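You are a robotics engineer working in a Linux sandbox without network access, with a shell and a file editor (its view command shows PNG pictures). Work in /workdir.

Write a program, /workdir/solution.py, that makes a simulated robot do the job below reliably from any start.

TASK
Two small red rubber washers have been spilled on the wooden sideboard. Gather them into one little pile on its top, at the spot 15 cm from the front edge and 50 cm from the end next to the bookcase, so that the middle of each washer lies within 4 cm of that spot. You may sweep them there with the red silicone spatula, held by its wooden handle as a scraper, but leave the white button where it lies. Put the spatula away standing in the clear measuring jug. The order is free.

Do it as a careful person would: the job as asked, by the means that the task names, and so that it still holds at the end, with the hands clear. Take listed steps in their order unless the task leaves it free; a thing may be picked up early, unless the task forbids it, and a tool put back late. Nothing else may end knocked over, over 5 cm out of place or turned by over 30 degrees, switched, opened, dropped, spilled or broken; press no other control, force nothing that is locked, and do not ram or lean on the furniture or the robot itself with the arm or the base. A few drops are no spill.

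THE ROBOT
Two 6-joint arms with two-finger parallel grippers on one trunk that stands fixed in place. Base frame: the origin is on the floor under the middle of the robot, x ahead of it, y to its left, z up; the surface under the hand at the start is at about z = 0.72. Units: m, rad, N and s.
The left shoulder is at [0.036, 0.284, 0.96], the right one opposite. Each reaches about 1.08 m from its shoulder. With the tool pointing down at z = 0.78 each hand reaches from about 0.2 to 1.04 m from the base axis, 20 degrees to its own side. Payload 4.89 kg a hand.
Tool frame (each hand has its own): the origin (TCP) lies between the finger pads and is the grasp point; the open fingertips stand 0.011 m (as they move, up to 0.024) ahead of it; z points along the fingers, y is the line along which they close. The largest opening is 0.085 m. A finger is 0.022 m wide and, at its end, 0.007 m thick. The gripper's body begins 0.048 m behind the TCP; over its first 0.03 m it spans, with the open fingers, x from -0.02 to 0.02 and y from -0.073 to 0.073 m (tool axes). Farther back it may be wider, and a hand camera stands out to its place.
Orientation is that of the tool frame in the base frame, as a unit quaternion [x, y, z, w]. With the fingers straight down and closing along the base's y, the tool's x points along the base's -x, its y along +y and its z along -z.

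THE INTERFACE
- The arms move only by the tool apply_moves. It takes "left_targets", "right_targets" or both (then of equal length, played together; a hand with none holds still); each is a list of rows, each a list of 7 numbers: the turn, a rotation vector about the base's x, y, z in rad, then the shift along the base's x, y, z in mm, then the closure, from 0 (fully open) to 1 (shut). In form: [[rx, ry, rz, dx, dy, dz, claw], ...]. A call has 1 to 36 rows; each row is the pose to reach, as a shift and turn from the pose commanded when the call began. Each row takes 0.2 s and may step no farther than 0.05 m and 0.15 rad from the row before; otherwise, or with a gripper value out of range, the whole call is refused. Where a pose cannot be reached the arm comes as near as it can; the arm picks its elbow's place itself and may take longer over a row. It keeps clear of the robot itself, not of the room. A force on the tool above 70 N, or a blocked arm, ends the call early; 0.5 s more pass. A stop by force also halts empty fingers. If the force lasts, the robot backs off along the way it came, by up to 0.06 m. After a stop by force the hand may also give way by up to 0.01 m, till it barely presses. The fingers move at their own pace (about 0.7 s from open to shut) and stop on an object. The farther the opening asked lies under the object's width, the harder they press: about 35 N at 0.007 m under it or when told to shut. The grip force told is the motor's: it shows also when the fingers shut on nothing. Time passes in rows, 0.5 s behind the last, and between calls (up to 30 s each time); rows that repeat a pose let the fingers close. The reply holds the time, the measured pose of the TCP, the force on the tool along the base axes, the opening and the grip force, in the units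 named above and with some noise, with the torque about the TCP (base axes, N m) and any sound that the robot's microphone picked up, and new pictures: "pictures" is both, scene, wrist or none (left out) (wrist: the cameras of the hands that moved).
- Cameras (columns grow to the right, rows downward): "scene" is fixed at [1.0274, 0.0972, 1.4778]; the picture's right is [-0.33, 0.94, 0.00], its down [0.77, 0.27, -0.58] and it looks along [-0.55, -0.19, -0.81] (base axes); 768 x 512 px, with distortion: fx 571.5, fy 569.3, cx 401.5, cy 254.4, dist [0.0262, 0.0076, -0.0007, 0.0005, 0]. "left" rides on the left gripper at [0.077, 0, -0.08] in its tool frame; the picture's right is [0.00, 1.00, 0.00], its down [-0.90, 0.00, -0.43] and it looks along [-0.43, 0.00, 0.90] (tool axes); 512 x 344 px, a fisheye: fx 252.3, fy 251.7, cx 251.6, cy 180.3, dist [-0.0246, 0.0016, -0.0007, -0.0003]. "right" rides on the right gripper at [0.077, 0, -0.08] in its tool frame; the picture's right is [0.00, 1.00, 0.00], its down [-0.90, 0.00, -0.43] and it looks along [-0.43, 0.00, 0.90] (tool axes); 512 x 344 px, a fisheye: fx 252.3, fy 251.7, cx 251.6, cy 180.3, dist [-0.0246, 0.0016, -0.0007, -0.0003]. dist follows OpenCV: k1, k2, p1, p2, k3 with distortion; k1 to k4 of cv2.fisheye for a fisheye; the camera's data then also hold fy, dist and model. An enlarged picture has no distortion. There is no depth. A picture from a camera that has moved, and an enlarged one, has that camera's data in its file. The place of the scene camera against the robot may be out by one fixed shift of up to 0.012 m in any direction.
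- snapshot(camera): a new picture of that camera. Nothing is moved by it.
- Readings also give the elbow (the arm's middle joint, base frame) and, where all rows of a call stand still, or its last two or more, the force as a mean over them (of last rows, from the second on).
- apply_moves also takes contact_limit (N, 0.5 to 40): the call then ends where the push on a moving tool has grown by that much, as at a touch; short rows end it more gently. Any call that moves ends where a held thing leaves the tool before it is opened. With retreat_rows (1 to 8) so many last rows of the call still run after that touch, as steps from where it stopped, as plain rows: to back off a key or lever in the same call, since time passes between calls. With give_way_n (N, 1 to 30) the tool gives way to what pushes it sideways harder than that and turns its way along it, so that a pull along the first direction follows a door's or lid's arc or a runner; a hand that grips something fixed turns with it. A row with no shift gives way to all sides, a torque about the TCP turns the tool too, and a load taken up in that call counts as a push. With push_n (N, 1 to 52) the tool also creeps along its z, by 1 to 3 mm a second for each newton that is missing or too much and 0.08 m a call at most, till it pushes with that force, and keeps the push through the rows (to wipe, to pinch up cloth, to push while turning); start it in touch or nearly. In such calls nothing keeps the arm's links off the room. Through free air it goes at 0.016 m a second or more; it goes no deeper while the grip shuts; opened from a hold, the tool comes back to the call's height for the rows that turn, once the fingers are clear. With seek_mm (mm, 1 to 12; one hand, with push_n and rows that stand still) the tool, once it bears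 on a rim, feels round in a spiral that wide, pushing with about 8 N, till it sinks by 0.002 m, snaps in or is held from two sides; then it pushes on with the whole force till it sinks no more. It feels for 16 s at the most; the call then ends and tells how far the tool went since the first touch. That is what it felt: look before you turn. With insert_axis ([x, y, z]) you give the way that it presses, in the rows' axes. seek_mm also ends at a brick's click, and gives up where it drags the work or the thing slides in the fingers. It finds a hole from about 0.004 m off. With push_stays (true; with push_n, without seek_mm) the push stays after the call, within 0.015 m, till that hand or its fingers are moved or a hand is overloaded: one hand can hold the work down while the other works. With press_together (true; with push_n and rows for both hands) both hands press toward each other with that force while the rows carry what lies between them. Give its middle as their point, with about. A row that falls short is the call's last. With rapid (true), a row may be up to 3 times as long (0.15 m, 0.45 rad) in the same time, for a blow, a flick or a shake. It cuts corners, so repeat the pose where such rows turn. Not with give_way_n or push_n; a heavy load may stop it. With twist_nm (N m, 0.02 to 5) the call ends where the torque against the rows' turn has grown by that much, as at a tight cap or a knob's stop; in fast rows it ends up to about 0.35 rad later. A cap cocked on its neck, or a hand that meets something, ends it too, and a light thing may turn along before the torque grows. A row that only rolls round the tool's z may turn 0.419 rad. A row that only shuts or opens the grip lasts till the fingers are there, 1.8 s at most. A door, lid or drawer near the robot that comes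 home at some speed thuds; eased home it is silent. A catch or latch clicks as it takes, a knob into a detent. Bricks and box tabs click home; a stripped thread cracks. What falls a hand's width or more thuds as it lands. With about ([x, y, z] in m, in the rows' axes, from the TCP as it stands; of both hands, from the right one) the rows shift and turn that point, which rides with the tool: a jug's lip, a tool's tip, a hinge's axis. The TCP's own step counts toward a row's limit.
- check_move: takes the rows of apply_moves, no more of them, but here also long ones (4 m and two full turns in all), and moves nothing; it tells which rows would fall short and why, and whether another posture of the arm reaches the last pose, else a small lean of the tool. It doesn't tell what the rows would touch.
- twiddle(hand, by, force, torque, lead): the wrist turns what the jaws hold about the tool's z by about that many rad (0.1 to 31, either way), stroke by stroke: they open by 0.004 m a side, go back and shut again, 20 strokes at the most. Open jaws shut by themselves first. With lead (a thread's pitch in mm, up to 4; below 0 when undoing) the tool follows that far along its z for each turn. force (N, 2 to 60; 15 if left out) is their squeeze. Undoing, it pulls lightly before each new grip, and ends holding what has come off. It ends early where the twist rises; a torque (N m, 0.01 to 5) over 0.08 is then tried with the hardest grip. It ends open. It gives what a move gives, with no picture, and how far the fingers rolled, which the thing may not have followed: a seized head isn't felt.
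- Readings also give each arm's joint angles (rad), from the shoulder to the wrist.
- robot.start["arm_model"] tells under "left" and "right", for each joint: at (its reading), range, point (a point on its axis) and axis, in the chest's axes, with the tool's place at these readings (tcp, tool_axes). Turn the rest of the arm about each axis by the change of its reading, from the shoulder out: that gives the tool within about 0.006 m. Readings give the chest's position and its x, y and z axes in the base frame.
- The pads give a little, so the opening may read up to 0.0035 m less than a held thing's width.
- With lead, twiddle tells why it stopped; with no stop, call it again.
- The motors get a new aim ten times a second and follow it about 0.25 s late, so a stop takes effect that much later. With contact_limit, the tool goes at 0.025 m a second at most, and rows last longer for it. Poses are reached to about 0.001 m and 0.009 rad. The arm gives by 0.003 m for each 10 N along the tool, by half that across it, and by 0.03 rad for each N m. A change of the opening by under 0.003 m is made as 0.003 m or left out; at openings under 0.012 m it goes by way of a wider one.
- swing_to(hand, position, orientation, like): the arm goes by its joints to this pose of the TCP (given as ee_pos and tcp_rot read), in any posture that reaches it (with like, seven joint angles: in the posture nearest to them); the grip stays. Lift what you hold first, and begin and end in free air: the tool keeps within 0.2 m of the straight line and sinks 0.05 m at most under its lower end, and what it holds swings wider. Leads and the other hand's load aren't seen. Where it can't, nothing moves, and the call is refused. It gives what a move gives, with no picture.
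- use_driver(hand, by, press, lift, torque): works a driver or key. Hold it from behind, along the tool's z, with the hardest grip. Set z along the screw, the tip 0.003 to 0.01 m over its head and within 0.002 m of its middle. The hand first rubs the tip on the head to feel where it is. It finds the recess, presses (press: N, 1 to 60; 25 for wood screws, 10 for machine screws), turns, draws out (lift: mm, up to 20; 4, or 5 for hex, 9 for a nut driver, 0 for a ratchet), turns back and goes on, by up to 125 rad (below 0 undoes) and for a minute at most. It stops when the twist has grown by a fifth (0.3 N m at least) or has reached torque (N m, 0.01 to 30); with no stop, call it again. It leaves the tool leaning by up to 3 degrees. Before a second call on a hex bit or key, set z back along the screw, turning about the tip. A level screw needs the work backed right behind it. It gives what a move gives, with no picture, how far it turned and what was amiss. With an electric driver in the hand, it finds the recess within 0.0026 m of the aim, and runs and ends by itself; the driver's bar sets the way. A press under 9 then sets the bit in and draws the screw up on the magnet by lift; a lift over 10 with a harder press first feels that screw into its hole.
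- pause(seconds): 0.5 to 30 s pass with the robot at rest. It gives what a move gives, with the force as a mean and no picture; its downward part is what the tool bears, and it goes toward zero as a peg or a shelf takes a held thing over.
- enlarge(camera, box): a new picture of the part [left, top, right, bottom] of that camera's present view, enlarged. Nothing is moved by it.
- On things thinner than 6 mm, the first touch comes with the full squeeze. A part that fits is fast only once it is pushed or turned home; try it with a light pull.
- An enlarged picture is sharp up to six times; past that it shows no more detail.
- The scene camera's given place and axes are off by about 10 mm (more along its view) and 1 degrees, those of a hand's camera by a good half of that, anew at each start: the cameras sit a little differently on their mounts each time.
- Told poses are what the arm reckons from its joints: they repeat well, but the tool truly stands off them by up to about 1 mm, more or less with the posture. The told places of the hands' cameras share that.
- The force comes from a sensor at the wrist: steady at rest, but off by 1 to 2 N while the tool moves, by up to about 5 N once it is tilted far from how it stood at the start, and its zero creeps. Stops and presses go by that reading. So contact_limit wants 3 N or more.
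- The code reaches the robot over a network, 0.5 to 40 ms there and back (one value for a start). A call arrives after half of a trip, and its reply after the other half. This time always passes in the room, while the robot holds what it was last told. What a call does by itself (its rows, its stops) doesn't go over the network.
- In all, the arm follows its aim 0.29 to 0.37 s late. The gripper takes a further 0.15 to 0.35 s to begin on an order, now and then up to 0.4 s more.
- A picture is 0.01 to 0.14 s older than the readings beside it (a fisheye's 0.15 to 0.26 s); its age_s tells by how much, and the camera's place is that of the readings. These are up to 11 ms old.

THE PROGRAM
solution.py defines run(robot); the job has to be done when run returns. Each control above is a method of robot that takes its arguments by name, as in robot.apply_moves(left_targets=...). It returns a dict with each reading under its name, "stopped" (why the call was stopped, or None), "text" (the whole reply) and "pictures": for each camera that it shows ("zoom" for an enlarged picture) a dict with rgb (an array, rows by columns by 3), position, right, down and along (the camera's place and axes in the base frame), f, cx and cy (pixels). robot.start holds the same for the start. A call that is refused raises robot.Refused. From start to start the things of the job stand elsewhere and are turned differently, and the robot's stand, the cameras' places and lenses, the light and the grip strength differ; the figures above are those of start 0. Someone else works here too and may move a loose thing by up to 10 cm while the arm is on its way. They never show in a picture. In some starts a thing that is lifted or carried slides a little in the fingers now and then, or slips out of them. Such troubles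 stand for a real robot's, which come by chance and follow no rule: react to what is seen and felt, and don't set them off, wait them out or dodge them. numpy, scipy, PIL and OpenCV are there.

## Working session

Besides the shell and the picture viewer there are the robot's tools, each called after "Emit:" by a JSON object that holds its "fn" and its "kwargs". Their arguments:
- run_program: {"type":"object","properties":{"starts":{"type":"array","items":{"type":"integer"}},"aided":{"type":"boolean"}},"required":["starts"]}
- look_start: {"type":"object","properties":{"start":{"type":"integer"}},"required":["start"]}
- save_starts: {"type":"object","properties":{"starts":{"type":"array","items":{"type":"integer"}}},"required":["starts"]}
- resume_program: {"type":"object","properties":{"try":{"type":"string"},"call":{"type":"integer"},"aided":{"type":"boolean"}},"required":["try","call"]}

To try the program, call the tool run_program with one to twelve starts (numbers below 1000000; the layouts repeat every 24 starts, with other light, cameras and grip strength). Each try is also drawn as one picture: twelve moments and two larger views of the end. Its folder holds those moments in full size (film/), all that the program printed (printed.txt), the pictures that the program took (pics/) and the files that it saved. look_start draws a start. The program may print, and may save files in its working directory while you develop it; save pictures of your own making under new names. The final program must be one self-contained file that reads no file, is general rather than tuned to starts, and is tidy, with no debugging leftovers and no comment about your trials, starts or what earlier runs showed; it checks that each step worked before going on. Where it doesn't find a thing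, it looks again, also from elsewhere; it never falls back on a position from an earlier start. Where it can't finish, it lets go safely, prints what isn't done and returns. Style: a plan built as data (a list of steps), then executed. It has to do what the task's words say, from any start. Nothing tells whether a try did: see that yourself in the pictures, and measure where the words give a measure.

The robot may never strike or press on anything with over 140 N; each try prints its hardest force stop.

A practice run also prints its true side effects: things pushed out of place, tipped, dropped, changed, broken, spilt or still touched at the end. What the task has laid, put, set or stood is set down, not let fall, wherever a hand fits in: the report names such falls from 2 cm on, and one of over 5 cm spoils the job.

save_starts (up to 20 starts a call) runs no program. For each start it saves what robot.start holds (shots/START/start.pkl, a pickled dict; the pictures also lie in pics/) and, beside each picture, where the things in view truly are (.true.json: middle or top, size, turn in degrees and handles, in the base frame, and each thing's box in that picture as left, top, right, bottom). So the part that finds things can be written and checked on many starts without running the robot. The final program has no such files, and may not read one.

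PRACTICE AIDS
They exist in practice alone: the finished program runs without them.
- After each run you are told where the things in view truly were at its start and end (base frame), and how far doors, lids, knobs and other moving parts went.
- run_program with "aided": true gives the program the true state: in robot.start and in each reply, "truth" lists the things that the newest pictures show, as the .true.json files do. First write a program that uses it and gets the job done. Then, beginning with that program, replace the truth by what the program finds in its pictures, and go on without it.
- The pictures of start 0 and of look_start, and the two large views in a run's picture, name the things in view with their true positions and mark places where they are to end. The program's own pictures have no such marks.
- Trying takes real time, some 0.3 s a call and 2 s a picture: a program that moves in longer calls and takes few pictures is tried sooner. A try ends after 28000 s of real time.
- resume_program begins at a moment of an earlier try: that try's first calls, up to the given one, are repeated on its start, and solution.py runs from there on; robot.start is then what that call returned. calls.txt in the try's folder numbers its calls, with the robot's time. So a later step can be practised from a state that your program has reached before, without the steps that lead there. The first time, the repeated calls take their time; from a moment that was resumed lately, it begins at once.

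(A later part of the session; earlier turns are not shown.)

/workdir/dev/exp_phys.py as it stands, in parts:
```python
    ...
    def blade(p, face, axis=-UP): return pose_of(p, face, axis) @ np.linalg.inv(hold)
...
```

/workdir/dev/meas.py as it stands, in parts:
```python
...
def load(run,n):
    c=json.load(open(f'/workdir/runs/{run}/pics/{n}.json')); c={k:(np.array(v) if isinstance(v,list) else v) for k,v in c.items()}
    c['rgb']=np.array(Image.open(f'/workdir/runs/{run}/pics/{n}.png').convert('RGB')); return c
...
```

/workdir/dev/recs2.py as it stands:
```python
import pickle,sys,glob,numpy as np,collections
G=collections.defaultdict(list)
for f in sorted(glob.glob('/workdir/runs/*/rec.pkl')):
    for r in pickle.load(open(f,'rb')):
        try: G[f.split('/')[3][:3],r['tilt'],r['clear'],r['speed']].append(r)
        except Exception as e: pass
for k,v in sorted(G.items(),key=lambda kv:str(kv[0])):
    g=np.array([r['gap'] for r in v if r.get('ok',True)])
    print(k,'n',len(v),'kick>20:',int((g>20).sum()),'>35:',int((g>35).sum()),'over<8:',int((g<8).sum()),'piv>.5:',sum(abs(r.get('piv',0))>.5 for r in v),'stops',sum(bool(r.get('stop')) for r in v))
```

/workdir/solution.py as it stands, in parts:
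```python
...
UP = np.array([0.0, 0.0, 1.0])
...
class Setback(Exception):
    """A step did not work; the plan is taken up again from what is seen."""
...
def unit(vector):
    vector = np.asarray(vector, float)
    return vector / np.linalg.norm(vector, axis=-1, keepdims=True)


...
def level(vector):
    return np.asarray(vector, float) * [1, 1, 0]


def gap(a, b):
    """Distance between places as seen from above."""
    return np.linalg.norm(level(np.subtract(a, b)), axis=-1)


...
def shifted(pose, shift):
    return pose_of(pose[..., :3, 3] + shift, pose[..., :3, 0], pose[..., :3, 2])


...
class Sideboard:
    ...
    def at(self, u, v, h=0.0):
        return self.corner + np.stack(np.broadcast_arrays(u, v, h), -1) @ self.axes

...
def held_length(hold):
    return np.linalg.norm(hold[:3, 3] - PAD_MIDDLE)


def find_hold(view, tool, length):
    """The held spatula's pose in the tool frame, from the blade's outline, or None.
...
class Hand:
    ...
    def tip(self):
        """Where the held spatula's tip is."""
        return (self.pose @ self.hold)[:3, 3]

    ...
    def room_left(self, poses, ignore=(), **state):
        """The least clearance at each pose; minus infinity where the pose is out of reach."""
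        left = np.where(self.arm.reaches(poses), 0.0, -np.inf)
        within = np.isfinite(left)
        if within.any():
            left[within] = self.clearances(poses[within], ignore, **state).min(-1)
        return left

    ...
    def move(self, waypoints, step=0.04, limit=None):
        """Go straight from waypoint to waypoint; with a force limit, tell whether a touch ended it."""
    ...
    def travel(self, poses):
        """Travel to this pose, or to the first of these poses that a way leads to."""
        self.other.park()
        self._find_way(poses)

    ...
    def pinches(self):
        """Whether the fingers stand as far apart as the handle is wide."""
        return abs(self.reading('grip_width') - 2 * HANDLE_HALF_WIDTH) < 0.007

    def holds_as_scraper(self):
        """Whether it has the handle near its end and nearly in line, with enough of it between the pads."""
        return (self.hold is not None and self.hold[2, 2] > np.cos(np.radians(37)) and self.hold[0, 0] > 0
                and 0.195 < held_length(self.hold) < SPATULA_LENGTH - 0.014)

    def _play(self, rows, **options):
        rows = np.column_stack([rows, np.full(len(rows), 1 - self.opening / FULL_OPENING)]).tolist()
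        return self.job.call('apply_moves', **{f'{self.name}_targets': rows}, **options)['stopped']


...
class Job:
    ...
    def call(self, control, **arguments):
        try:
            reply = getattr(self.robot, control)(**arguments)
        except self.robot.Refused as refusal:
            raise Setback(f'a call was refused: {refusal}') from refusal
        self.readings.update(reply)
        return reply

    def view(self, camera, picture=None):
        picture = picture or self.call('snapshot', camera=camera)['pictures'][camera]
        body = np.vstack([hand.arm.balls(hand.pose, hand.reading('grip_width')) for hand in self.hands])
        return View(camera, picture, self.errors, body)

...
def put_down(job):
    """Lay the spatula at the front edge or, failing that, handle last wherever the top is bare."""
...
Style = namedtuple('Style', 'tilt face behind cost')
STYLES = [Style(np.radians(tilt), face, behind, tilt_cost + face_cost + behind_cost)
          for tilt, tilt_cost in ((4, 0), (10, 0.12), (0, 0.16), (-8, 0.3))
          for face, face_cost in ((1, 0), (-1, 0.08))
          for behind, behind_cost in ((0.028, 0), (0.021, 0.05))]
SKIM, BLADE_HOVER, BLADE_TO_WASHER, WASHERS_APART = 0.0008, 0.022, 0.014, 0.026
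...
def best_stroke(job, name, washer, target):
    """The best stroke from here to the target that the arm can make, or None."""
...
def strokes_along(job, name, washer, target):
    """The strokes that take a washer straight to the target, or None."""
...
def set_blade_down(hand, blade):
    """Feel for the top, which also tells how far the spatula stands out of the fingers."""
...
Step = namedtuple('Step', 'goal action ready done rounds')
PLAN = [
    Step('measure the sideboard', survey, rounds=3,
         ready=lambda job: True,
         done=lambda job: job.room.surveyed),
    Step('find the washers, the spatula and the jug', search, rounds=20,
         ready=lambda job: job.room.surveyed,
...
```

```bash
cd /workdir
cat > dev/exp_push9.py <<'E'
import pickle
def saw(n,rise,c0,total=48,back=3):
    pts=[];x=0
    while True:
        for k in range(1,n+1): pts.append((x+5*k,c0+rise*k/n))
        x+=5*n
        if x>=total-3: return pts
        x-=back; pts+=[(x,c0+rise),(x,c0)]
PROF={'F':[(5*k,.7) for k in range(1,11)],'T15':saw(3,1.0,.5),'T10':saw(2,1.0,.5),'T20':saw(4,1.3,.4)}
S=['F','T15','T10','T20']
BLOCKS=[(11,S),(7,S[1:]+S[:1]),(7,S[2:]+S[:2]),(11,S[3:]+S[:3])]
rec=[]; tl=[]
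def experiment(job):
    hand,room=job.left,job.room; b=room.board; keep=list(STYLES)
    name=min(room.washers,key=lambda n:gap(room.washers[n],room.spot))
    def see(guess):
        for cam in('left','scene'):
            r=job.call('snapshot',camera=cam)
            if cam=='left':
                H=find_hold(job.view('left',r['pictures']['left']),hand.pose,held_length(hand.hold)); hand.hold=hand.hold if H is None else H
            w=[np.array(t['centre']) for t in r['truth'] if t['name']=='tap washer' and gap(t['centre'],room.washers[1-name])>.01]
            if w: room.washers[name]=min(w,key=lambda x:gap(x,guess)); tl[:]=[t['tilt'] for t in r['truth'] if t['name']=='tap washer']; return True
        room.washers[name]=guess; return False
    try:
        for tilt,todo in BLOCKS*5:
            todo=list(todo); down=False
            STYLES[:]=[Style(np.radians(tilt),f,.028,.1*(f<0)) for f in(1,-1)]
            ends=sorted([b.at(u,v,.002) for u in(.33,.4,.62,.69) for v in(.12,.17,.21)],key=lambda t:-gap(t,room.washers[name]))
            target=next((t for t in ends if gap(t,room.washers[name])>.09 and strokes_along(job,name,room.washers[name],t)),None)
            if len(rec)>47: return
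            if target is None: continue
            if not hand.holds_as_scraper(): STYLES[:]=keep; put_down(job); return
            while todo and gap(room.washers[name],target)>.04:
                w=room.washers[name]
                if not down:
                    way=unit(level(target-w)); st=strokes_along(job,name,w,target)
                    if not st: break
                    st=st[0]
                    hand.travel(shifted(st.blade@np.linalg.inv(hand.hold),BLADE_HOVER*UP)); see(w); set_blade_down(hand,st.blade); z0=hand.tip[2]; down=True
                key=todo.pop(0); prof=np.array(PROF[key])/1000; across=np.cross(UP,way)
                off=level(room.washers[name]-hand.tip); side=(off@across)*across; back=(off@way-.017)*way; dz=(z0-hand.tip[2])*UP
                a0=np.arctan2(hand.hold[0,2],hand.hold[2,2]); c0=(.0007 if key=='F' else .0005)*UP
                pre=[min(off@way-.017,0)*way+np.maximum(dz+c0,0)]*2+[back+side+dz+c0]*2
                pts=np.array(pre+[back+side+dz+x*way+z*UP for x,z in prof])
                stop=hand._play(np.hstack([0*pts,1000*pts]),contact_limit=4)
                if not hand.pinches(): hand.hold=None; room.missing.add('spatula'); raise Setback('slip')
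                t0=hand.tip[2]; ok=see(hand.tip+.014*way); z0+=hand.tip[2]-t0; off=level(room.washers[name]-hand.tip)
                rec.append(dict(tilt=tilt,clear=key,speed=25,face=st.style.face,tl=max(tl,default=0),ok=ok,gap=1000*off@way,side=1000*off@across,stop=stop or '',piv=np.degrees(np.arctan2(hand.hold[0,2],hand.hold[2,2])-a0)))
                ahead=shifted(hand.pose,np.array([.03,.06])[:,None]*way+.002*UP)
                if stop or not ok or not .008<off@way<.05 or abs(rec[-1]['side'])>25 or abs(rec[-1]['piv'])>.5 or not todo or gap(room.washers[name],target)<=.04 or hand.room_left(ahead,(0,1)).min()<-.005:
                    hand.move(shifted(hand.pose,np.array([0.002,BLADE_HOVER])[:,None]*UP-0.008*way),0.012); down=False
                    if not ok: see(room.washers[name])
    finally:
        STYLES[:]=keep; pickle.dump(rec,open('rec.pkl','wb'))
PLAN.insert(3,Step('experiment',experiment,rounds=3,ready=lambda job:job.left.holds_as_scraper(),done=lambda job:False))
del PLAN[4:]
PLAN[2]=PLAN[2]._replace(ready=lambda job:job.rounds[experiment]<3 and len(rec)<44 and not job.room.missing&{'spatula','jug'})
E
cat src/p*.py dev/exp_push9.py > solution.py; python -c "
exec(open('solution.py').read()); print({k:len(v) for k,v in PROF.items()}); print(PROF['T10'])"
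```

```text
{'F': 10, 'T15': 18, 'T10': 22, 'T20': 16}
[(5, 1.0), (10, 1.5), (7, 1.5), (7, 0.5), (12, 1.0), (17, 1.5), (14, 1.5), (14, 0.5), (19, 1.0), (24, 1.5), (21, 1.5), (21, 0.5), (26, 1.0), (31, 1.5), (28, 1.5), (28, 0.5), (33, 1.0), (38, 1.5), (35, 1.5), (35, 0.5), (40, 1.0), (45, 1.5)]
```

Emit:
{"fn": "run_program", "kwargs": {"starts": [27,43,44,47,53,41], "aided": true}}

```text
start 27: the program ran to its end; ended at 130 s after 60 calls; force stops 0; side effects: tap washer tipped; bowl scraper is still touched; picture: runs/025_start27/film.png
truly, at the start (base frame, m): tap washer middle [0.364, -0.415, 0.722], turned -102.0 degrees; teak sideboard top top [0.971, 0.019, 0.72], turned -135.0 degrees; tap washer middle [0.626, -0.173, 0.722], turned -67.0 degrees; silicone spatula middle [0.737, -0.072, 0.726], turned 133.0 degrees; water jug top [1.051, 0.141, 0.724], turned -151.0 degrees; metronome rod middle [0.486, -0.373, 0.855], turned to 0.0 degrees (shut -32.0, open 32.0); metronome middle [0.53, -0.417, 0.825], turned -135.0 degrees; coat button middle [0.667, -0.393, 0.722], turned 45.0 degrees; metronome catch middle [0.481, -0.368, 0.782], slid to 0.0 (shut 0.0, open 0.04); top teak sideboard drawer middle [0.551, -0.306, 0.597], slid to 0.0 (shut 0.0, open 0.338)
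truly, at the end (base frame, m): tap washer middle [0.364, -0.415, 0.722], turned -102.0 degrees; teak sideboard top top [0.971, 0.019, 0.72], turned -135.0 degrees; tap washer middle [0.824, -0.081, 0.722], turned -61.0 degrees; silicone spatula middle [0.766, -0.112, 0.875], turned 25.0 degrees; water jug top [1.051, 0.141, 0.724], turned -151.0 degrees; coat button middle [0.667, -0.393, 0.722], turned 45.0 degrees; metronome rod middle [0.486, -0.373, 0.855], turned to 0.0 degrees (shut -32.0, open 32.0); metronome middle [0.53, -0.417, 0.825], turned -135.0 degrees; metronome catch middle [0.481, -0.368, 0.782], slid to 0.0 (shut 0.0, open 0.04); measuring jug middle [1.038, 0.134, 0.792], turned -151.0 degrees; book middle [0.338, -0.687, 1.216], turned -135.0 degrees
truly, parts that move: metronome rod turns from -32 (shut) to 32 (open) degrees: 0 at the start, 0 to 0 on the way, 0 at the end; metronome catch slides from 0 (shut) to 40 (open) mm: 0 at the start, 0 to 0 on the way, 0 at the end; top teak sideboard drawer slides from 0 (shut) to 338 (open) mm: 0 at the start, 0 to 0 on the way, 0 at the end; record player tone arm turns from 0 (shut) to 44 (open) degrees: 0 at the start, 0 to 0 on the way, 0 at the end; right teak sideboard door turns from 0 (shut) to 108 (open) degrees: 0 at the start, 0 to 0 on the way, 0 at the end; middle teak sideboard drawer slides from 0 (shut) to 338 (open) mm: 0 at the start, 0 to 0 on the way, 0 at the end; metronome key turns from 0 (shut) to 360 (open) degrees: 0 at the start, 0 to 0 on the way, 0 at the end
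Not done: the washers lie at the spot
Not done: the spatula stands in the jug
Not done: the hands are clear

start 43: the program ran to its end; ended at 368 s after 182 calls; force stops 0; side effects: bowl scraper is still touched; picture: runs/025_start43/film.png
truly, at the start (base frame, m): tap washer middle [0.522, -0.236, 0.722], turned -63.0 degrees; teak sideboard top top [1.006, 0.054, 0.72], turned -135.0 degrees; tap washer middle [0.765, 0.004, 0.722], turned 67.0 degrees; silicone spatula middle [0.94, 0.139, 0.726], turned -56.0 degrees; metronome rod middle [0.522, -0.338, 0.855], turned to 0.0 degrees (shut -32.0, open 32.0); metronome middle [0.566, -0.382, 0.825], turned -135.0 degrees; metronome catch middle [0.516, -0.332, 0.782], slid to 0.0 (shut 0.0, open 0.04); coat button middle [0.826, -0.235, 0.722], turned 45.0 degrees; top teak sideboard drawer middle [0.587, -0.271, 0.597], slid to 0.0 (shut 0.0, open 0.338); measuring jug middle [1.08, 0.238, 0.792], turned -16.0 degrees
truly, at the end (base frame, m): tap washer middle [0.524, -0.237, 0.722], turned -63.0 degrees; teak sideboard top top [1.006, 0.054, 0.72], turned -135.0 degrees; tap washer middle [0.871, -0.059, 0.722], turned 54.0 degrees; silicone spatula middle [0.824, -0.087, 0.873], turned 36.0 degrees; coat button middle [0.826, -0.235, 0.722], turned 45.0 degrees; metronome rod middle [0.522, -0.338, 0.855], turned to 0.0 degrees (shut -32.0, open 32.0); book middle [0.374, -0.651, 1.216], turned -135.0 degrees; metronome middle [0.566, -0.382, 0.825], turned -135.0 degrees; metronome catch middle [0.516, -0.332, 0.782], slid to 0.0 (shut 0.0, open 0.04); book middle [0.364, -0.675, 1.215], turned -135.0 degrees; book middle [0.346, -0.685, 1.219], turned -135.0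 degrees
truly, parts that move: metronome rod turns from -32 (shut) to 32 (open) degrees: 0 at the start, 0 to 0 on the way, 0 at the end; metronome catch slides from 0 (shut) to 40 (open) mm: 0 at the start, 0 to 0 on the way, 0 at the end; top teak sideboard drawer slides from 0 (shut) to 338 (open) mm: 0 at the start, 0 to 0 on the way, 0 at the end; record player tone arm turns from 0 (shut) to 44 (open) degrees: 0 at the start, 0 to 0 on the way, 0 at the end; metronome key turns from 0 (shut) to 360 (open) degrees: 0 at the start, 0 to 0 on the way, 0 at the end; right teak sideboard door turns from 0 (shut) to 108 (open) degrees: 0 at the start, 0 to 0 on the way, 0 at the end; middle teak sideboard drawer slides from 0 (shut) to 338 (open) mm: 0 at the start, 0 to 0 on the way, 0 at the end
Trying to experiment: the spatula slipped out of the fingers.
Trying to take the spatula by its handle: the spatula slipped out of the fingers.
Trying to take the spatula by its handle: the spatula slipped out of the fingers.
Trying to experiment: the spatula slipped out of the fingers.
Not done: the washers lie at the spot
Not done: the spatula stands in the jug
Not done: the hands are clear

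start 44: the program ran to its end; ended at 132 s after 61 calls; force stops 0; side effects: bowl scraper is still touched; picture: runs/025_start44/film.png
truly, at the start (base frame, m): tap washer middle [0.505, -0.274, 0.722], turned -40.0 degrees; teak sideboard top top [0.971, 0.019, 0.72], turned -135.0 degrees; tap washer middle [0.683, -0.085, 0.722], turned -67.0 degrees; silicone spatula middle [0.782, -0.201, 0.726], turned -131.0 degrees; water jug top [1.049, 0.21, 0.724], turned 154.0 degrees; metronome rod middle [0.486, -0.373, 0.855], turned to 0.0 degrees (shut -32.0, open 32.0); metronome middle [0.53, -0.417, 0.825], turned -135.0 degrees; metronome catch middle [0.481, -0.368, 0.782], slid to 0.0 (shut 0.0, open 0.04); coat button middle [0.651, -0.41, 0.722], turned 45.0 degrees; top teak sideboard drawer middle [0.551, -0.306, 0.597], slid to 0.0 (shut 0.0, open 0.338)
truly, at the end (base frame, m): tap washer middle [0.505, -0.274, 0.722], turned -40.0 degrees; teak sideboard top top [0.971, 0.019, 0.72], turned -135.0 degrees; tap washer middle [0.649, -0.272, 0.722], turned -69.0 degrees; silicone spatula middle [0.658, -0.226, 0.875], turned -110.0 degrees; water jug top [1.049, 0.21, 0.724], turned 154.0 degrees; metronome rod middle [0.486, -0.373, 0.855], turned to 0.0 degrees (shut -32.0, open 32.0); metronome middle [0.53, -0.417, 0.825], turned -135.0 degrees; metronome catch middle [0.481, -0.368, 0.782], slid to 0.0 (shut 0.0, open 0.04); coat button middle [0.651, -0.41, 0.722], turned 45.0 degrees; metronome key middle [0.476, -0.471, 0.75], turned to 0.0 degrees (shut 0.0, open 360.0); top teak sideboard drawer middle [0.551, -0.306, 0.597], slid to 0.0 (shut 0.0, open 0.338); book middle [0.338, -0.687, 1.216], turned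 -135.0 degrees
truly, parts that move: metronome rod turns from -32 (shut) to 32 (open) degrees: 0 at the start, 0 to 0 on the way, 0 at the end; metronome catch slides from 0 (shut) to 40 (open) mm: 0 at the start, 0 to 0 on the way, 0 at the end; top teak sideboard drawer slides from 0 (shut) to 338 (open) mm: 0 at the start, 0 to 0 on the way, 0 at the end; record player tone arm turns from 0 (shut) to 44 (open) degrees: 0 at the start, 0 to 0 on the way, 0 at the end; metronome key turns from 0 (shut) to 360 (open) degrees: 0 at the start, 0 to 0 on the way, 0 at the end; middle teak sideboard drawer slides from 0 (shut) to 338 (open) mm: 0 at the start, 0 to 0 on the way, 0 at the end
Not done: the washers lie at the spot
Not done: the spatula stands in the jug
Not done: the hands are clear

start 47: the program ran to its end; ended at 199 s after 95 calls; force stops 0; side effects: bowl scraper is still touched; picture: runs/025_start47/film.png
truly, at the start (base frame, m): tap washer middle [0.549, -0.229, 0.722], turned 45.0 degrees; teak sideboard top top [1.042, 0.09, 0.72], turned -135.0 degrees; tap washer middle [0.762, -0.016, 0.722], turned 45.0 degrees; silicone spatula middle [0.714, -0.093, 0.726], turned 130.0 degrees; water jug top [0.934, 0.153, 0.724], turned 34.0 degrees; metronome rod middle [0.557, -0.303, 0.855], turned to 0.0 degrees (shut -32.0, open 32.0); metronome middle [0.601, -0.347, 0.825], turned -135.0 degrees; metronome catch middle [0.551, -0.297, 0.782], slid to 0.0 (shut 0.0, open 0.04); coat button middle [0.747, -0.313, 0.722], turned 45.0 degrees; metronome key middle [0.547, -0.401, 0.75], turned to 0.0 degrees (shut 0.0, open 360.0); top teak sideboard drawer middle [0.622, -0.236, 0.597], slid to 0.0 (shut 0.0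, open 0.338); measuring jug middle [0.946, 0.161, 0.792], turned 34.0 degrees
truly, at the end (base frame, m): tap washer middle [0.549, -0.229, 0.722], turned 45.0 degrees; teak sideboard top top [1.042, 0.09, 0.72], turned -135.0 degrees; tap washer middle [0.936, 0.011, 0.722], turned 47.0 degrees; silicone spatula middle [0.886, -0.01, 0.874], turned 20.0 degrees; water jug top [0.934, 0.153, 0.724], turned 34.0 degrees; measuring jug middle [0.946, 0.161, 0.792], turned 34.0 degrees; book middle [0.434, -0.602, 1.221], turned -135.0 degrees; book middle [0.409, -0.616, 1.216], turned -135.0 degrees; book middle [0.399, -0.639, 1.215], turned -135.0 degrees; book middle [0.381, -0.65, 1.219], turned -135.0 degrees; coat button middle [0.747, -0.313, 0.722], turned 45.0 degrees; book middle [0.368, -0.67, 1.21], turned -135.0 degrees; metronome rod middle [0.557, -0.303, 0.855], turned to 0.0 degrees (shut -32.0, open 32.0); book middle [0.341, -0.69, 1.208], turned -135.0 degrees
truly, parts that move: metronome rod turns from -32 (shut) to 32 (open) degrees: 0 at the start, 0 to 0 on the way, 0 at the end; metronome catch slides from 0 (shut) to 40 (open) mm: 0 at the start, 0 to 0 on the way, 0 at the end; metronome key turns from 0 (shut) to 360 (open) degrees: 0 at the start, 0 to 0 on the way, 0 at the end; top teak sideboard drawer slides from 0 (shut) to 338 (open) mm: 0 at the start, 0 to 0 on the way, 0 at the end; middle teak sideboard drawer slides from 0 (shut) to 338 (open) mm: 0 at the start, 0 to 0 on the way, 0 at the end
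Not done: the washers lie at the spot
Not done: the spatula stands in the jug
Not done: the hands are clear

start 53: the program ran to its end; ended at 160 s after 75 calls; force stops 1, the hardest at 70 N; side effects: bowl scraper is still touched; picture: runs/025_start53/film.png
truly, at the start (base frame, m): tap washer middle [0.358, -0.393, 0.722], turned 2.0 degrees; teak sideboard top top [0.936, -0.016, 0.72], turned -135.0 degrees; tap washer middle [0.568, -0.187, 0.722], turned 105.0 degrees; silicone spatula middle [0.773, -0.107, 0.726], turned 113.0 degrees; water jug top [0.906, 0.023, 0.724], turned 106.0 degrees; metronome rod middle [0.451, -0.409, 0.855], turned to 0.0 degrees (shut -32.0, open 32.0); metronome middle [0.495, -0.453, 0.825], turned -135.0 degrees; metronome catch middle [0.445, -0.403, 0.782], slid to 0.0 (shut 0.0, open 0.04); metronome key middle [0.441, -0.506, 0.75], turned to 0.0 degrees (shut 0.0, open 360.0); coat button middle [0.625, -0.436, 0.722], turned 45.0 degrees; measuring jug middle [0.902, 0.037, 0.792], turned 106.0 degrees; top teak sideboard drawer middle [0.516, -0.341, 0.597], slid to 0.0 (shut 0.0, open 0.338)
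truly, at the end (base frame, m): tap washer middle [0.358, -0.393, 0.722], turned 2.0 degrees; teak sideboard top top [0.936, -0.016, 0.72], turned -135.0 degrees; silicone spatula middle [0.641, -0.27, 0.875], turned -127.0 degrees; water jug top [0.906, 0.023, 0.724], turned 106.0 degrees; metronome rod middle [0.451, -0.409, 0.855], turned to 0.0 degrees (shut -32.0, open 32.0); coat button middle [0.625, -0.436, 0.722], turned 45.0 degrees; metronome middle [0.495, -0.453, 0.825], turned -135.0 degrees; metronome catch middle [0.445, -0.403, 0.782], slid to 0.0 (shut 0.0, open 0.04); metronome key middle [0.441, -0.506, 0.75], turned to 0.0 degrees (shut 0.0, open 360.0); top teak sideboard drawer middle [0.516, -0.341, 0.597], slid to 0.0 (shut 0.0, open 0.338); measuring jug middle [0.902, 0.037, 0.792], turned 106.0 degrees
truly, parts that move: metronome rod turns from -32 (shut) to 32 (open) degrees: 0 at the start, 0 to 0 on the way, 0 at the end; metronome catch slides from 0 (shut) to 40 (open) mm: 0 at the start, 0 to 0 on the way, 0 at the end; metronome key turns from 0 (shut) to 360 (open) degrees: 0 at the start, 0 to 0 on the way, 0 at the end; top teak sideboard drawer slides from 0 (shut) to 338 (open) mm: 0 at the start, 0 to 0 on the way, 0 at the end; record player tone arm turns from 0 (shut) to 44 (open) degrees: 0 at the start, 0 to 0 on the way, 0 at the end; right teak sideboard door turns from 0 (shut) to 108 (open) degrees: 0 at the start, 0 to 0 on the way, 0 at the end
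Not done: the washers lie at the spot
Not done: the spatula stands in the jug
Not done: the hands are clear

start 41: the program ran to its end; ended at 240 s after 113 calls; force stops 0; side effects: bowl scraper is still touched; picture: runs/025_start41/film.png
truly, at the start (base frame, m): tap washer middle [0.533, -0.233, 0.722], turned -46.0 degrees; teak sideboard top top [0.971, 0.019, 0.72], turned -135.0 degrees; tap washer middle [0.701, -0.054, 0.722], turned 162.0 degrees; silicone spatula middle [0.769, -0.014, 0.726], turned 132.0 degrees; water jug top [1.009, 0.058, 0.724], turned -152.0 degrees; metronome rod middle [0.486, -0.373, 0.855], turned to 0.0 degrees (shut -32.0, open 32.0); metronome middle [0.53, -0.417, 0.825], turned -135.0 degrees; coat button middle [0.704, -0.357, 0.722], turned 45.0 degrees; metronome catch middle [0.481, -0.368, 0.782], slid to 0.0 (shut 0.0, open 0.04); top teak sideboard drawer middle [0.551, -0.306, 0.597], slid to 0.0 (shut 0.0, open 0.338)
truly, at the end (base frame, m): tap washer middle [0.866, -0.059, 0.722], turned -34.0 degrees; teak sideboard top top [0.971, 0.019, 0.72], turned -135.0 degrees; silicone spatula middle [0.838, -0.076, 0.875], turned 22.0 degrees; water jug top [1.009, 0.058, 0.724], turned -152.0 degrees; measuring jug middle [0.996, 0.052, 0.792], turned -152.0 degrees; book middle [0.338, -0.687, 1.216], turned -135.0 degrees
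truly, parts that move: metronome rod turns from -32 (shut) to 32 (open) degrees: 0 at the start, 0 to 0 on the way, 0 at the end; metronome catch slides from 0 (shut) to 40 (open) mm: 0 at the start, 0 to 0 on the way, 0 at the end; top teak sideboard drawer slides from 0 (shut) to 338 (open) mm: 0 at the start, 0 to 0 on the way, 0 at the end; record player tone arm turns from 0 (shut) to 44 (open) degrees: 0 at the start, 0 to 0 on the way, 0 at the end; right teak sideboard door turns from 0 (shut) to 108 (open) degrees: 0 at the start, 0 to 0 on the way, 0 at the end; metronome key turns from 0 (shut) to 360 (open) degrees: 0 at the start, 0 to 0 on the way, 0 at the end
Trying to experiment: the spatula slipped out of the fingers.
Not done: the washers lie at the spot
Not done: the spatula stands in the jug
Not done: the hands are clear
```

```bash
cd /workdir; python dev/recs2.py | grep "'025'"; python - <<'E'
import pickle,numpy as np
for s in (27,43,44,47,53,41):
    R=pickle.load(open(f'/workdir/runs/025_start{s}/rec.pkl','rb'))
    print(s,' '.join(f"{r['tilt']}{r['clear']}:{r['gap']:.0f}/{r['piv']:+.1f}{'S' if r['stop'] else ''}{'!%d'%r['tl'] if r['tl']>5 else ''}" for r in R))
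E
```

```text
('025', 11, 'F', 25) n 10 kick>20: 4 >35: 0 over<8: 0 piv>.5: 4 stops 3
('025', 11, 'T10', 25) n 8 kick>20: 1 >35: 0 over<8: 0 piv>.5: 3 stops 0
('025', 11, 'T15', 25) n 8 kick>20: 3 >35: 0 over<8: 0 piv>.5: 3 stops 0
('025', 11, 'T20', 25) n 9 kick>20: 4 >35: 1 over<8: 0 piv>.5: 6 stops 1
('025', 7, 'F', 25) n 5 kick>20: 2 >35: 0 over<8: 0 piv>.5: 1 stops 0
('025', 7, 'T10', 25) n 6 kick>20: 2 >35: 0 over<8: 0 piv>.5: 0 stops 0
('025', 7, 'T15', 25) n 6 kick>20: 1 >35: 0 over<8: 0 piv>.5: 4 stops 0
('025', 7, 'T20', 25) n 5 kick>20: 1 >35: 0 over<8: 0 piv>.5: 5 stops 0
27 11F:23/-2.7 11T15:23/-0.0 11T10:19/+0.3 11T20:35/+0.9!180
43 11F:19/-0.4 11T15:16/-0.5 11T10:18/-0.4 11T20:15/-0.9 7T15:23/-0.3 7T10:18/-0.3 7T20:24/-0.5 7F:22/-0.1 7T10:21/-0.1 7T20:20/-1.7 7F:20/-0.3 7T15:16/-0.5 11F:22/+0.3S 11F:15/+0.3 11T15:17/-0.0 11T10:15/+0.1 11T20:21/+0.4S
44 11F:15/-0.4 11T15:22/-0.4 11T10:15/+0.5 11T20:14/+0.8
47 11F:21/-1.2 11T15:18/-0.8 11T10:20/+0.4 11T20:19/+1.0 7T15:16/-0.6 7T10:16/-0.4 7T10:15/+0.3 7T20:18/+0.8 7F:15/+0.2 7T15:14/+0.5 11T20:17/+0.3 11F:21/+0.4S
53 11F:16/-1.1S 11T15:17/-0.3 11T10:15/+0.0 11T20:21/-2.2 7T15:11/-0.8 7T10:20/+0.3 7T20:14/+0.6 7F:16/+0.1
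41 11F:18/-0.1 11T15:17/+0.4 11T10:20/-1.0 11T20:96/+1.2!25 11F:14/+1.0!25 11T15:22/-2.4!25 11T10:18/-2.1!25 11T20:15/-0.3!25 7T15:19/+0.6!25 7T10:16/+0.4!25 7T20:15/+0.9!25 7F:17/+0.7!25
```

```bash
cd /workdir; cat dev/wash.py dev/pushes.py dev/lib.py dev/rec.py; python - <<'E'
import pickle,numpy as np
for s in (39,41,42,43,44,45,46,47,51,52):
    R=pickle.load(open(f'/workdir/runs/016_start{s}/rec.pkl','rb'))
    print(s,' '.join(f"{r['tilt']}/{r['clear']}/{r['speed'][0]}:{r['gap']:.0f}/{r['piv']:+.1f}{'S' if r['stop'] else ''}" for r in R))
E
```

```text
exec(open('/workdir/dev/lib.py').read())
np.set_printoptions(legacy='1.25',suppress=True,linewidth=200)
run=sys.argv[1]; log=pickle.load(open(f'/workdir/runs/{run}/log.pkl','rb')); T=true_board(int(run.split('start')[1])); last=None; d={}
for i,(n,k,r) in enumerate(log):
    d.update(r); w=sorted((tuple((1000*T.local(t['centre'])).round().astype(int)),t['yaw'],t['tilt']) for t in r.get('truth') or [] if t['name']=='tap washer')
    H=r.get('state',{}).get('holds',[None])[0]
    if len(w)==2 and w!=last: print(i,w,'' if H is None else 'tip %s a %.1f'%((1000*T.local((tp(d,'left')@H)[:3,3])).round(1),np.degrees(np.arctan2(H[0,2],H[2,2])))); last=w
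"""pushes.py RUNS: one line per push"""
exec(open('/workdir/dev/lib.py').read())
np.set_printoptions(legacy='1.25',suppress=True,linewidth=200)
for run in sys.argv[1:]:
    log=pickle.load(open(f'/workdir/runs/{run}/log.pkl','rb')); T=true_board(int(run.split('start')[1])); d={}; W=None; out=[]
    def wash(i):
        for j in range(i,min(i+3,len(log))):
            w=[np.array(t['centre']) for t in log[j][2].get('truth') or [] if t['name']=='tap washer']
            if len(w)==2: return w
        return []
    for i,(n,k,r) in enumerate(log):
        prev=dict(d); d.update(r)
        w=[np.array(t['centre']) for t in r.get('truth') or [] if t['name']=='tap washer']
        if n=='apply_moves' and k.get('contact_limit')==4:
            H=r['state']['holds'][0]; A=tp(prev,'left')@H; B=tp(d,'left')@H; way=unit(level(np.array(k['left_targets'][-1][3:6])))
            first='set_blade_down' in log[i-1][2]['stack']
            w0=min(W,key=lambda w:gap(w,A[:3,3]+.02*way)); ws=wash(i+1); w1=min(ws,key=lambda w:gap(w,B[:3,3]+.014*way)) if ws else w0*np.nan
            f=lambda w,P:'%3.0f/%3.0f'%(1000*(w-P[:3,3])@way,1000*np.cross(way,w-P[:3,3])[2])
            print(run[9:],i,'F' if first else ' ','tilt%3.0f'%np.degrees(np.arcsin(A[:3,2]@way)),'fb'[int(A[:3,0]@way<0)],'len%3.0f'%(1000*gap(A[:3,3],B[:3,3])),'before',f(w0,A),'after',f(w1,B),'F',np.round(np.subtract(d['left_force'],prev['left_force']),1),'dz %.1f'%(1000*(B[2,3]-A[2,3])),(r['stopped'] or '')[28:75])
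        if len(w)==2: W=w
import pickle,json,time,glob,sys
DEBUG=0
for _f in sorted(glob.glob('/workdir/src/p*.py')): exec(compile(open(_f).read(),_f,'exec'))
def tp(d,h):
    T=np.eye(4); T[:3,:3]=Rotation.from_quat(d[h+'_tcp_rot']).as_matrix(); T[:3,3]=d[h+'_ee_pos']; return T
def truth(s):
    T={}
    for c in ['scene','left','right']:
        for t in json.load(open(f'/workdir/shots/{s%24}/pics/000_{c}.true.json'))['things']: T[(t['name'],tuple(t.get('centre',t.get('top'))))]=t
    return list(T.values())
def true_board(s):
    m=[t for t in truth(s) if t['name']=='metronome'][0]; a=np.radians(m['yaw']); U=-heading(a); V=np.array([U[1],-U[0],0])
    return Sideboard(np.array(m['centre'][:2]+[0.72])-0.18*U-0.219*V,V,0.445)
def load_log(run):
    log=pickle.load(open(f'/workdir/runs/{run}/log.pkl','rb'))
    for _,_,r in log:
        for p in r['pictures'].values(): p['rgb']=cv2.imdecode(p['rgb'],cv2.IMREAD_COLOR)
    return log
def views_of(log,errors):
    out=[]; d={}
    for i,(n,k,r) in enumerate(log):
        d.update(r)
        if r['pictures']:
            body=np.vstack([Arm(h,log[0][2]).balls(tp(d,h),d[h+'_grip_width']) for h in HANDS])
            for c,p in r['pictures'].items():
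                v=View(c,p,errors,body); v.call=i; v.reply=dict(d); out.append(v)
    return out
def new_errors(): return {c:np.zeros(6) for c in('left','right','scene')}
def all_truth(log):
    T={}
    for _,_,r in log:
        for t in r.get('truth') or []: T[(t['name'],tuple(t.get('centre',t.get('top'))))]=t
    return list(T.values())
def sheet(ims,cols,path='/tmp/a.png',size=None):
    size=size or ims[0].shape[1::-1]; ims=[cv2.resize(i,size,interpolation=cv2.INTER_AREA) for i in ims]
    ims+= [ims[0]*0]*(-len(ims)%cols)
    cv2.imwrite(path,np.vstack([np.hstack(ims[i:i+cols]) for i in range(0,len(ims),cols)])[...,::-1])


import pickle as _pickle, copy as _copy, sys as _sys
class _Recorder:
    def __init__(self, robot):
        self._robot, self.start, self.Refused, self.log = robot, robot.start, robot.Refused, [('start', {}, self._pack(robot.start))]
    def _pack(self, r):
        r = dict(r); r.pop('text', None)
        r['pictures'] = {c: dict(p, rgb=cv2.imencode('.png', p['rgb'])[1]) for c, p in (r.get('pictures') or {}).items()}
        f, stack = _sys._getframe(2), []
        while f and f.f_code.co_name != 'run':
            stack.append(f.f_code.co_name)
            if f.f_code.co_name == 'call': job = f.f_locals['self']; r['state'] = _copy.deepcopy(dict({k: v for k, v in vars(job.room).items() if k != 'board'}, board=job.room.board and vars(job.room.board), errors=job.errors, holds=[h.hold for h in job.hands]))
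            f = f.f_back
        r['stack'] = [n for n in stack[::-1] if n not in ('call', '_play', '_find_way', 'view')]
        return r
    def __getattr__(self, name):
        def call(**k):
            r = getattr(self._robot, name)(**k); self.log.append((name, k, self._pack(r))); return r
        return call
_run = run
def run(robot):
    rec = _Recorder(robot)
    try:
        _run(rec)
    finally:
        _pickle.dump(rec.log, open('log.pkl', 'wb'))
39 11/0.7/25:16/+0.0 11/0.7/25:20/+9.0 11/0.7/25:-31/+0.0
41 11/0.7/75:29/+1.2 11/0.7/75:30/+0.3 11/0.7/75:43/-0.7
42 11/0.7/8:25/-0.0 11/0.7/8:16/+0.2 11/0.7/8:15/+0.5 11/0.7/8:15/+0.6 11/0.7/75:22/+0.3 11/0.7/75:30/+0.6 11/0.7/75:22/+0.1 11/0.7/75:30/+1.7 -6/0.3/25:15/-2.6 -6/0.3/25:14/-1.1 -6/0.3/25:13/-0.9 -6/0.3/25:7/-0.7 11/0.2/25:34/+0.3S 11/0.2/25:22/+0.7 11/0.2/25:24/+0.0S -6/0.3/25:16/-4.1 -6/0.3/25:12/-0.3 -6/0.3/25:-16/-0.4 -6/0.3/25:16/-0.8 11/0.2/25:21/+1.1S 11/0.2/25:15/+1.5S 11/0.2/25:19/+1.6S 11/0.2/25:21/+0.2S 11/0.7/8:13/+0.7 11/0.7/8:16/+0.9S 11/0.7/8:12/+0.5
43 11/0.7/25:23/-0.4 11/0.7/25:20/+0.0 11/0.7/25:21/+0.1 11/0.7/25:15/+0.2
44 11/0.7/8:15/+0.3 11/0.7/8:24/-0.3 11/0.7/8:16/+0.4
45 
46 
47 11/0.7/25:24/+0.5 11/0.7/25:17/+0.2 11/0.7/25:19/+0.2S 11/0.7/25:26/+0.6
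51 11/0.7/75:30/+0.6 11/0.7/75:23/+4.7 11/0.7/75:17/+4.6 11/0.7/75:17/+6.8 11/0.7/8:16/-0.1 11/0.7/8:41/-0.1 11/0.7/8:16/+0.0 11/0.7/8:16/+0.0 -6/0.3/25:13/+2.0 -6/0.3/25:1/+3.3 -6/0.3/25:14/+2.4 -6/0.3/25:5/+3.1 11/0.2/25:20/+0.1 11/0.2/25:19/+0.1 -6/0.3/25:14/+2.1 -6/0.3/25:0/+0.0 -6/0.3/25:-6/+0.0 -6/0.3/25:-13/+0.0 11/0.7/25:-36/+0.0 11/0.7/25:-35/+0.0 11/0.7/25:-36/+0.0 11/0.7/25:-23/+0.0 11/0.7/25:-35/+0.0 11/0.7/25:-35/+0.0 11/0.7/25:-36/+0.0 11/0.7/25:-35/+0.0
52 11/0.7/75:16/-0.4 11/0.7/75:17/+0.1 11/0.7/75:18/+0.1 11/0.7/75:16/-0.0 11/0.7/8:17/+0.1 11/0.7/8:15/-0.0 11/0.7/8:16/+0.4 11/0.7/8:18/+0.3 -6/0.3/25:15/-4.8 -6/0.3/25:-12/-0.1 -6/0.3/25:15/-5.1 -6/0.3/25:-31/+0.3 11/0.7/25:34/+0.4 11/0.7/25:21/+1.0
```

```bash
cd /workdir; export OMP_NUM_THREADS=1; python dev/pushes.py 023_start5{3,4,5,6,7,8,9} 023_start6{0,1,2,3,4} | cut -c1-130
```

```text
53 44 F tilt  4 f len 70 before  27/  1 after  26/  3 F [ 0.   0.6 -1.1] dz 0.8 
53 52 F tilt 10 f len 59 before  27/  2 after  16/  0 F [-0.6 -0.5 -0.1] dz 0.5 
53 60 F tilt  4 f len 76 before  28/  2 after  29/ -3 F [ 0.   0.1 -1.2] dz 0.8 
53 63   tilt  5 f len 71 before  26/ -2 after  11/-11 F [-0.3  0.4  0.5] dz -0.1 
53 66   tilt  4 f len 62 before  17/ -8 after nan/nan F [ 0.7 -0.4 -0.6] dz 0.7 
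53 67   tilt -1 b len  1 before  13/-44 after -17/ 78 F [-0.7  0.4  0.6] dz -1.2 
53 70   tilt  3 f len 63 before -44/  2 after  18/ -7 F [ 0.7 -0.1 -0.3] dz 0.6 
53 73   tilt  3 f len 62 before  20/ -5 after  21/ -8 F [-0.5 -0.4  0.1] dz -0.4 
53 76   tilt  4 f len 56 before  17/-10 after  13/-18 F [-0.1 -0.1 -0.3] dz -0.2 
54 43 F tilt  4 b len 51 before  29/ -0 after  16/  3 F [-0.5  0.3 -0.8] dz 0.8 
54 46   tilt  4 b len 37 before  16/  3 after  15/  7 F [-0.2  0.2  0.7] dz 0.2 
54 54 F tilt  4 f len 74 before  28/ -4 after  15/ -3 F [-0.8  0.2 -1.8] dz 1.1 
54 62 F tilt 10 f len 76 before  28/  1 after  14/  5 F [ 0.5 -0.3 -1.8] dz 0.0 
55 89 F tilt  4 b len 73 before  29/ -2 after  -1/ -4 F [-0.6 -0.1 -1.1] dz 0.7 
55 92   tilt  1 b len 10 before   9/ -5 after  -2/ -5 F [0.1 0.1 0.7] dz -0.1 
55 102 F tilt  4 b len 64 before  29/ -0 after  16/ -3 F [-0.7  0.6 -1.2] dz 0.6 
55 105   tilt  3 b len 53 before  19/ -3 after  23/-10 F [ 0.4 -0.5  0.2] dz -0.4 
56 45 F tilt 10 f len 62 before  28/ -0 after  16/ -1 F [-0.3  0.3 -0.6] dz 0.4 
56 48   tilt  9 f len 54 before  21/ -1 after  21/ -1 F [ 0.2  0.3 -0.2] dz 0.1 
56 56 F tilt  4 b len 62 before  27/ -1 after  17/ -0 F [-0.5  0.3 -1. ] dz 0.4 
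56 59   tilt  4 b len 52 before  19/ -0 after  21/  2 F [0.5 0.1 0.4] dz 0.2 
57 47 F tilt  4 b len 76 before  30/ -1 after  20/  5 F [-0.5 -0.5 -1.5] dz 0.9 
57 55 F tilt  4 f len 66 before  28/ -2 after  15/ -1 F [ 0.  -0.2 -1.5] dz 0.5 
57 58   tilt  4 f len 54 before  17/ -2 after  15/ -2 F [0.  0.4 0.6] dz 0.2 
57 61   tilt  2 f len 59 before  21/ -2 after  11/ -2 F [-0.4 -0.1 -0.1] dz 0.3 
58 49 F tilt  4 b len 64 before  29/ -1 after  10/  1 F [-0.3  0.3 -1.2] dz 1.2 
58 57 F tilt  4 f len 68 before  27/  1 after  14/  2 F [-0.9  0.  -0.5] dz 0.6 
58 65 F tilt 10 f len 70 before  29/  2 after  17/  3 F [-0.9  0.1 -0.6] dz 0.5 
59 45 F tilt  4 b len 54 before  30/  4 after  15/  8 F [ 0.1  0.5 -0.6] dz 0.8 
59 48   tilt  4 b len 41 before  17/  8 after  21/ 15 F [-0.2 -0.3 -0.9] dz -0.1 
59 56 F tilt  4 f len 56 before  28/  2 after  15/  5 F [-0.2 -0.5 -1.2] dz 0.4 
59 59   tilt  3 f len 44 before  16/  5 after  10/  9 F [-0.6  0.2  0.2] dz 0.2 
60 56 F tilt  4 b len 57 before  30/ -2 after  16/ -4 F [-0.4  0.  -1.7] dz 0.5 
60 59   tilt  4 b len 42 before  17/ -4 after  20/ -6 F [0.2 0.4 0.2] dz 0.0 
60 67 F tilt  4 f len 59 before  29/ -1 after  15/ -3 F [ 0.1  0.2 -0.7] dz 0.4 
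60 70   tilt  3 f len 49 before  18/ -4 after   6/ -6 F [-0.1  0.4 -0.3] dz 0.4 
60 83 F tilt  4 f len 61 before  21/  3 after  18/  6 F [ 0.1  0.  -1.5] dz 0.4 
61 43 F tilt  4 b len 59 before  29/  0 after nan/nan F [-0.2 -0.1 -1.5] dz 0.9 
61 56 F tilt  4 b len 59 before  27/ -1 after nan/nan F [-0.3 -0.3 -1.3] dz 0.9 
61 69 F tilt  4 f len 62 before  28/ -0 after nan/nan F [-0.2  0.2 -1.1] dz 1.0 
61 72   tilt  3 f len 50 before -29/  0 after nan/nan F [ 0.3 -0.3 -0.2] dz 0.2 
61 80 F tilt  4 f len 71 before -65/-12 after nan/nan F [-0.5 -0.2 -0.8] dz 0.6 
61 83   tilt  4 f len 57 before -136/-14 after nan/nan F [ 0.1 -0.4 -0.3] dz 0.7 
61 86   tilt  3 f len 59 before -189/  1 after  16/  3 F [ 0.3 -0.1  0. ] dz -0.5 
61 89   tilt  1 f len 62 before  21/  5 after  14/ 10 F [-0.6  0.3  0. ] dz -0.3 
61 97 F tilt  4 f len 69 before  29/ -1 after  11/ -2 F [-0.2 -0.2 -1. ] dz 1.0 
61 100   tilt  3 f len 60 before  16/ -2 after  14/ -7 F [-0.2  0.   0. ] dz -0.6 
62 43 F tilt  4 f len 58 before  28/  2 after  17/  9 F [-0.4  0.  -1.1] dz 0.8 
62 46   tilt  4 f len 50 before  19/  7 after  20/  7 F [-0.3  0.2 -0.2] dz 0.2 
62 49   tilt  4 f len 45 before  19/ 10 after  16/ 18 F [ 0.5  0.  -0.1] dz -0.6 
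62 58 F tilt  4 f len 72 before  25/ -1 after  20/  1 F [ 0.8  0.  -0.8] dz 0.2 
62 61   tilt  4 f len 65 before  21/  1 after  14/  4 F [-0.5 -0.3 -0.3] dz 0.1 
62 64   tilt  3 f len 60 before  17/  4 after  14/ 10 F [-0.4  0.   0.2] dz 0.5 
62 67   tilt  2 f len 61 before  17/  9 after  20/ 11 F [ 0.9  0.3 -0.4] dz -0.3 
62 75 F tilt  4 f len 28 before  29/ -1 after  12/ -2 F [-0.2  0.4 -0.4] dz 0.9 
63 43 F tilt  4 b len 64 before  29/  1 after  16/  6 F [ 0.1 -0.9 -1.5] dz 0.3 
63 46   tilt  3 b len 50 before  19/  7 after  11/ 12 F [-0.2  0.   0.2] dz 0.5 
63 54 F tilt  4 f len 69 before  29/  0 after  14/  1 F [-0.1  0.6 -1.7] dz 0.5 
63 57   tilt  3 f len 57 before  17/  1 after  14/  3 F [-0.1 -0.5 -0.7] dz 0.2 
63 60   tilt  3 f len 55 before  15/  4 after  14/ 10 F [0.2 0.5 1.3] dz -0.2 
63 63   tilt  3 f len 54 before  16/  7 after  11/  7 F [-0.1 -0.8 -0.2] dz -0.3 
63 66   tilt  2 f len 56 before  13/  9 after  12/ 16 F [-0.6 -0.1  0.3] dz 0.4 
64 44 F tilt  4 b len 47 before  26/ -2 after  15/ -0 F [-0.2  0.  -0.9] dz 0.8 
64 47   tilt  4 b len 35 before  16/ -0 after  14/  4 F [ 0.2  0.2 -0.1] dz -0.2 
64 55 F tilt  4 f len 78 before  26/  1 after  11/ -0 F [-0.2 -0.6 -1.4] dz 0.4 
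64 58   tilt  3 f len 68 before  15/ -1 after  10/ -3 F [-0.1  0.1  0.2] dz 0.5 
```

```bash
cd /workdir
python - <<'E'
s=open('dev/exp_push9.py').read()
a=s.index('def saw'); b=s.index('rec=[]; tl=[]')
s=s[:a]+'''def zig(phi,n,total=40):
    f,l=5*np.cos(np.radians(phi)),5*np.sin(np.radians(phi)); pts=[];x=y=0;sg=1;m=n//2
    while x<total:
        for k in range(m): x+=f;y+=sg*l;pts.append((x,y))
        pts.append((x,y)); sg=-sg; m=n
        if x+f*n/2>=total-3: 
            for k in range(n//2): x+=f;y+=sg*l;pts.append((x,y))
            return pts
PROF={'F':[(5*k,0) for k in range(1,9)],'Z45':zig(45,4),'Z60':zig(60,4),'Z70':zig(70,4,34)}
S=['Z60','Z45','Z70','F']
BLOCKS=[(11,S),(7,S[1:]+S[:1]),(7,S[2:]+S[:2]),(11,S[3:]+S[:3])]
'''+s[b:]
s=s.replace("c0=(.0007 if key=='F' else .0005)*UP","c0=.0007*UP").replace("[back+side+dz+x*way+z*UP for x,z in prof]","[back+side+dz+c0+x*way+y*across for x,y in prof]")
s=s.replace("for u in(.33,.4,.62,.69) for v in(.12,.17,.21)]","for u in(.33,.39,.45,.51,.57,.63,.69) for v in(.1,.14,.18,.22)]")
s=s.replace("gap(t,room.washers[name])>.09 and strokes_along(job,name,room.washers[name],t))","gap(t,room.washers[name])>.07 and gap(t,room.washers[1-name])>.07 and strokes_along(job,name,room.washers[name],t) and best_stroke(job,name,t,t+.08*unit(room.washers[name]-t)))")
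s=s.replace("STYLES[:]=[Style(np.radians(tilt),f,.028,.1*(f<0)) for f in(1,-1)]","STYLES[:]=[Style(np.radians(tilt),f,h,.1*(f<0)+.028-h) for f in(1,-1) for h in(.028,.021)]")
s=s.replace("BLOCKS*5","BLOCKS*7").replace("if target is None: continue","if target is None: print('no target'); continue")
open('dev/exp_push10.py','w').write(s)
E
cat src/p*.py dev/exp_push10.py > solution.py; python -c "
exec(open('solution.py').read()); print({k:len(v) for k,v in PROF.items()}); print(np.round(PROF['Z60'],1).tolist())"; sed -n 18,30p dev/exp_push10.py | cut -c1-200
```

```text
{'F': 8, 'Z45': 15, 'Z60': 20, 'Z70': 25}
[[2.5, 4.3], [5.0, 8.7], [5.0, 8.7], [7.5, 4.3], [10.0, 0.0], [12.5, -4.3], [15.0, -8.7], [15.0, -8.7], [17.5, -4.3], [20.0, 0.0], [22.5, 4.3], [25.0, 8.7], [25.0, 8.7], [27.5, 4.3], [30.0, 0.0], [32.5, -4.3], [35.0, -8.7], [35.0, -8.7], [37.5, -4.3], [40.0, 0.0]]
        for cam in('left','scene'):
            r=job.call('snapshot',camera=cam)
            if cam=='left':
                H=find_hold(job.view('left',r['pictures']['left']),hand.pose,held_length(hand.hold)); hand.hold=hand.hold if H is None else H
            w=[np.array(t['centre']) for t in r['truth'] if t['name']=='tap washer' and gap(t['centre'],room.washers[1-name])>.01]
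            if w: room.washers[name]=min(w,key=lambda x:gap(x,guess)); tl[:]=[t['tilt'] for t in r['truth'] if t['name']=='tap washer']; return True
        room.washers[name]=guess; return False
    try:
        for tilt,todo in BLOCKS*7:
            todo=list(todo); down=False
            STYLES[:]=[Style(np.radians(tilt),f,h,.1*(f<0)+.028-h) for f in(1,-1) for h in(.028,.021)]
            ends=sorted([b.at(u,v,.002) for u in(.33,.39,.45,.51,.57,.63,.69) for v in(.1,.14,.18,.22)],key=lambda t:-gap(t,room.washers[name]))
            target=next((t for t in ends if gap(t,room.washers[name])>.07 and gap(t,room.washers[1-name])>.07 and strokes_along(job,name,room.washers[name],t) and best_stroke(job,name,t,t+.08*unit(roo
```

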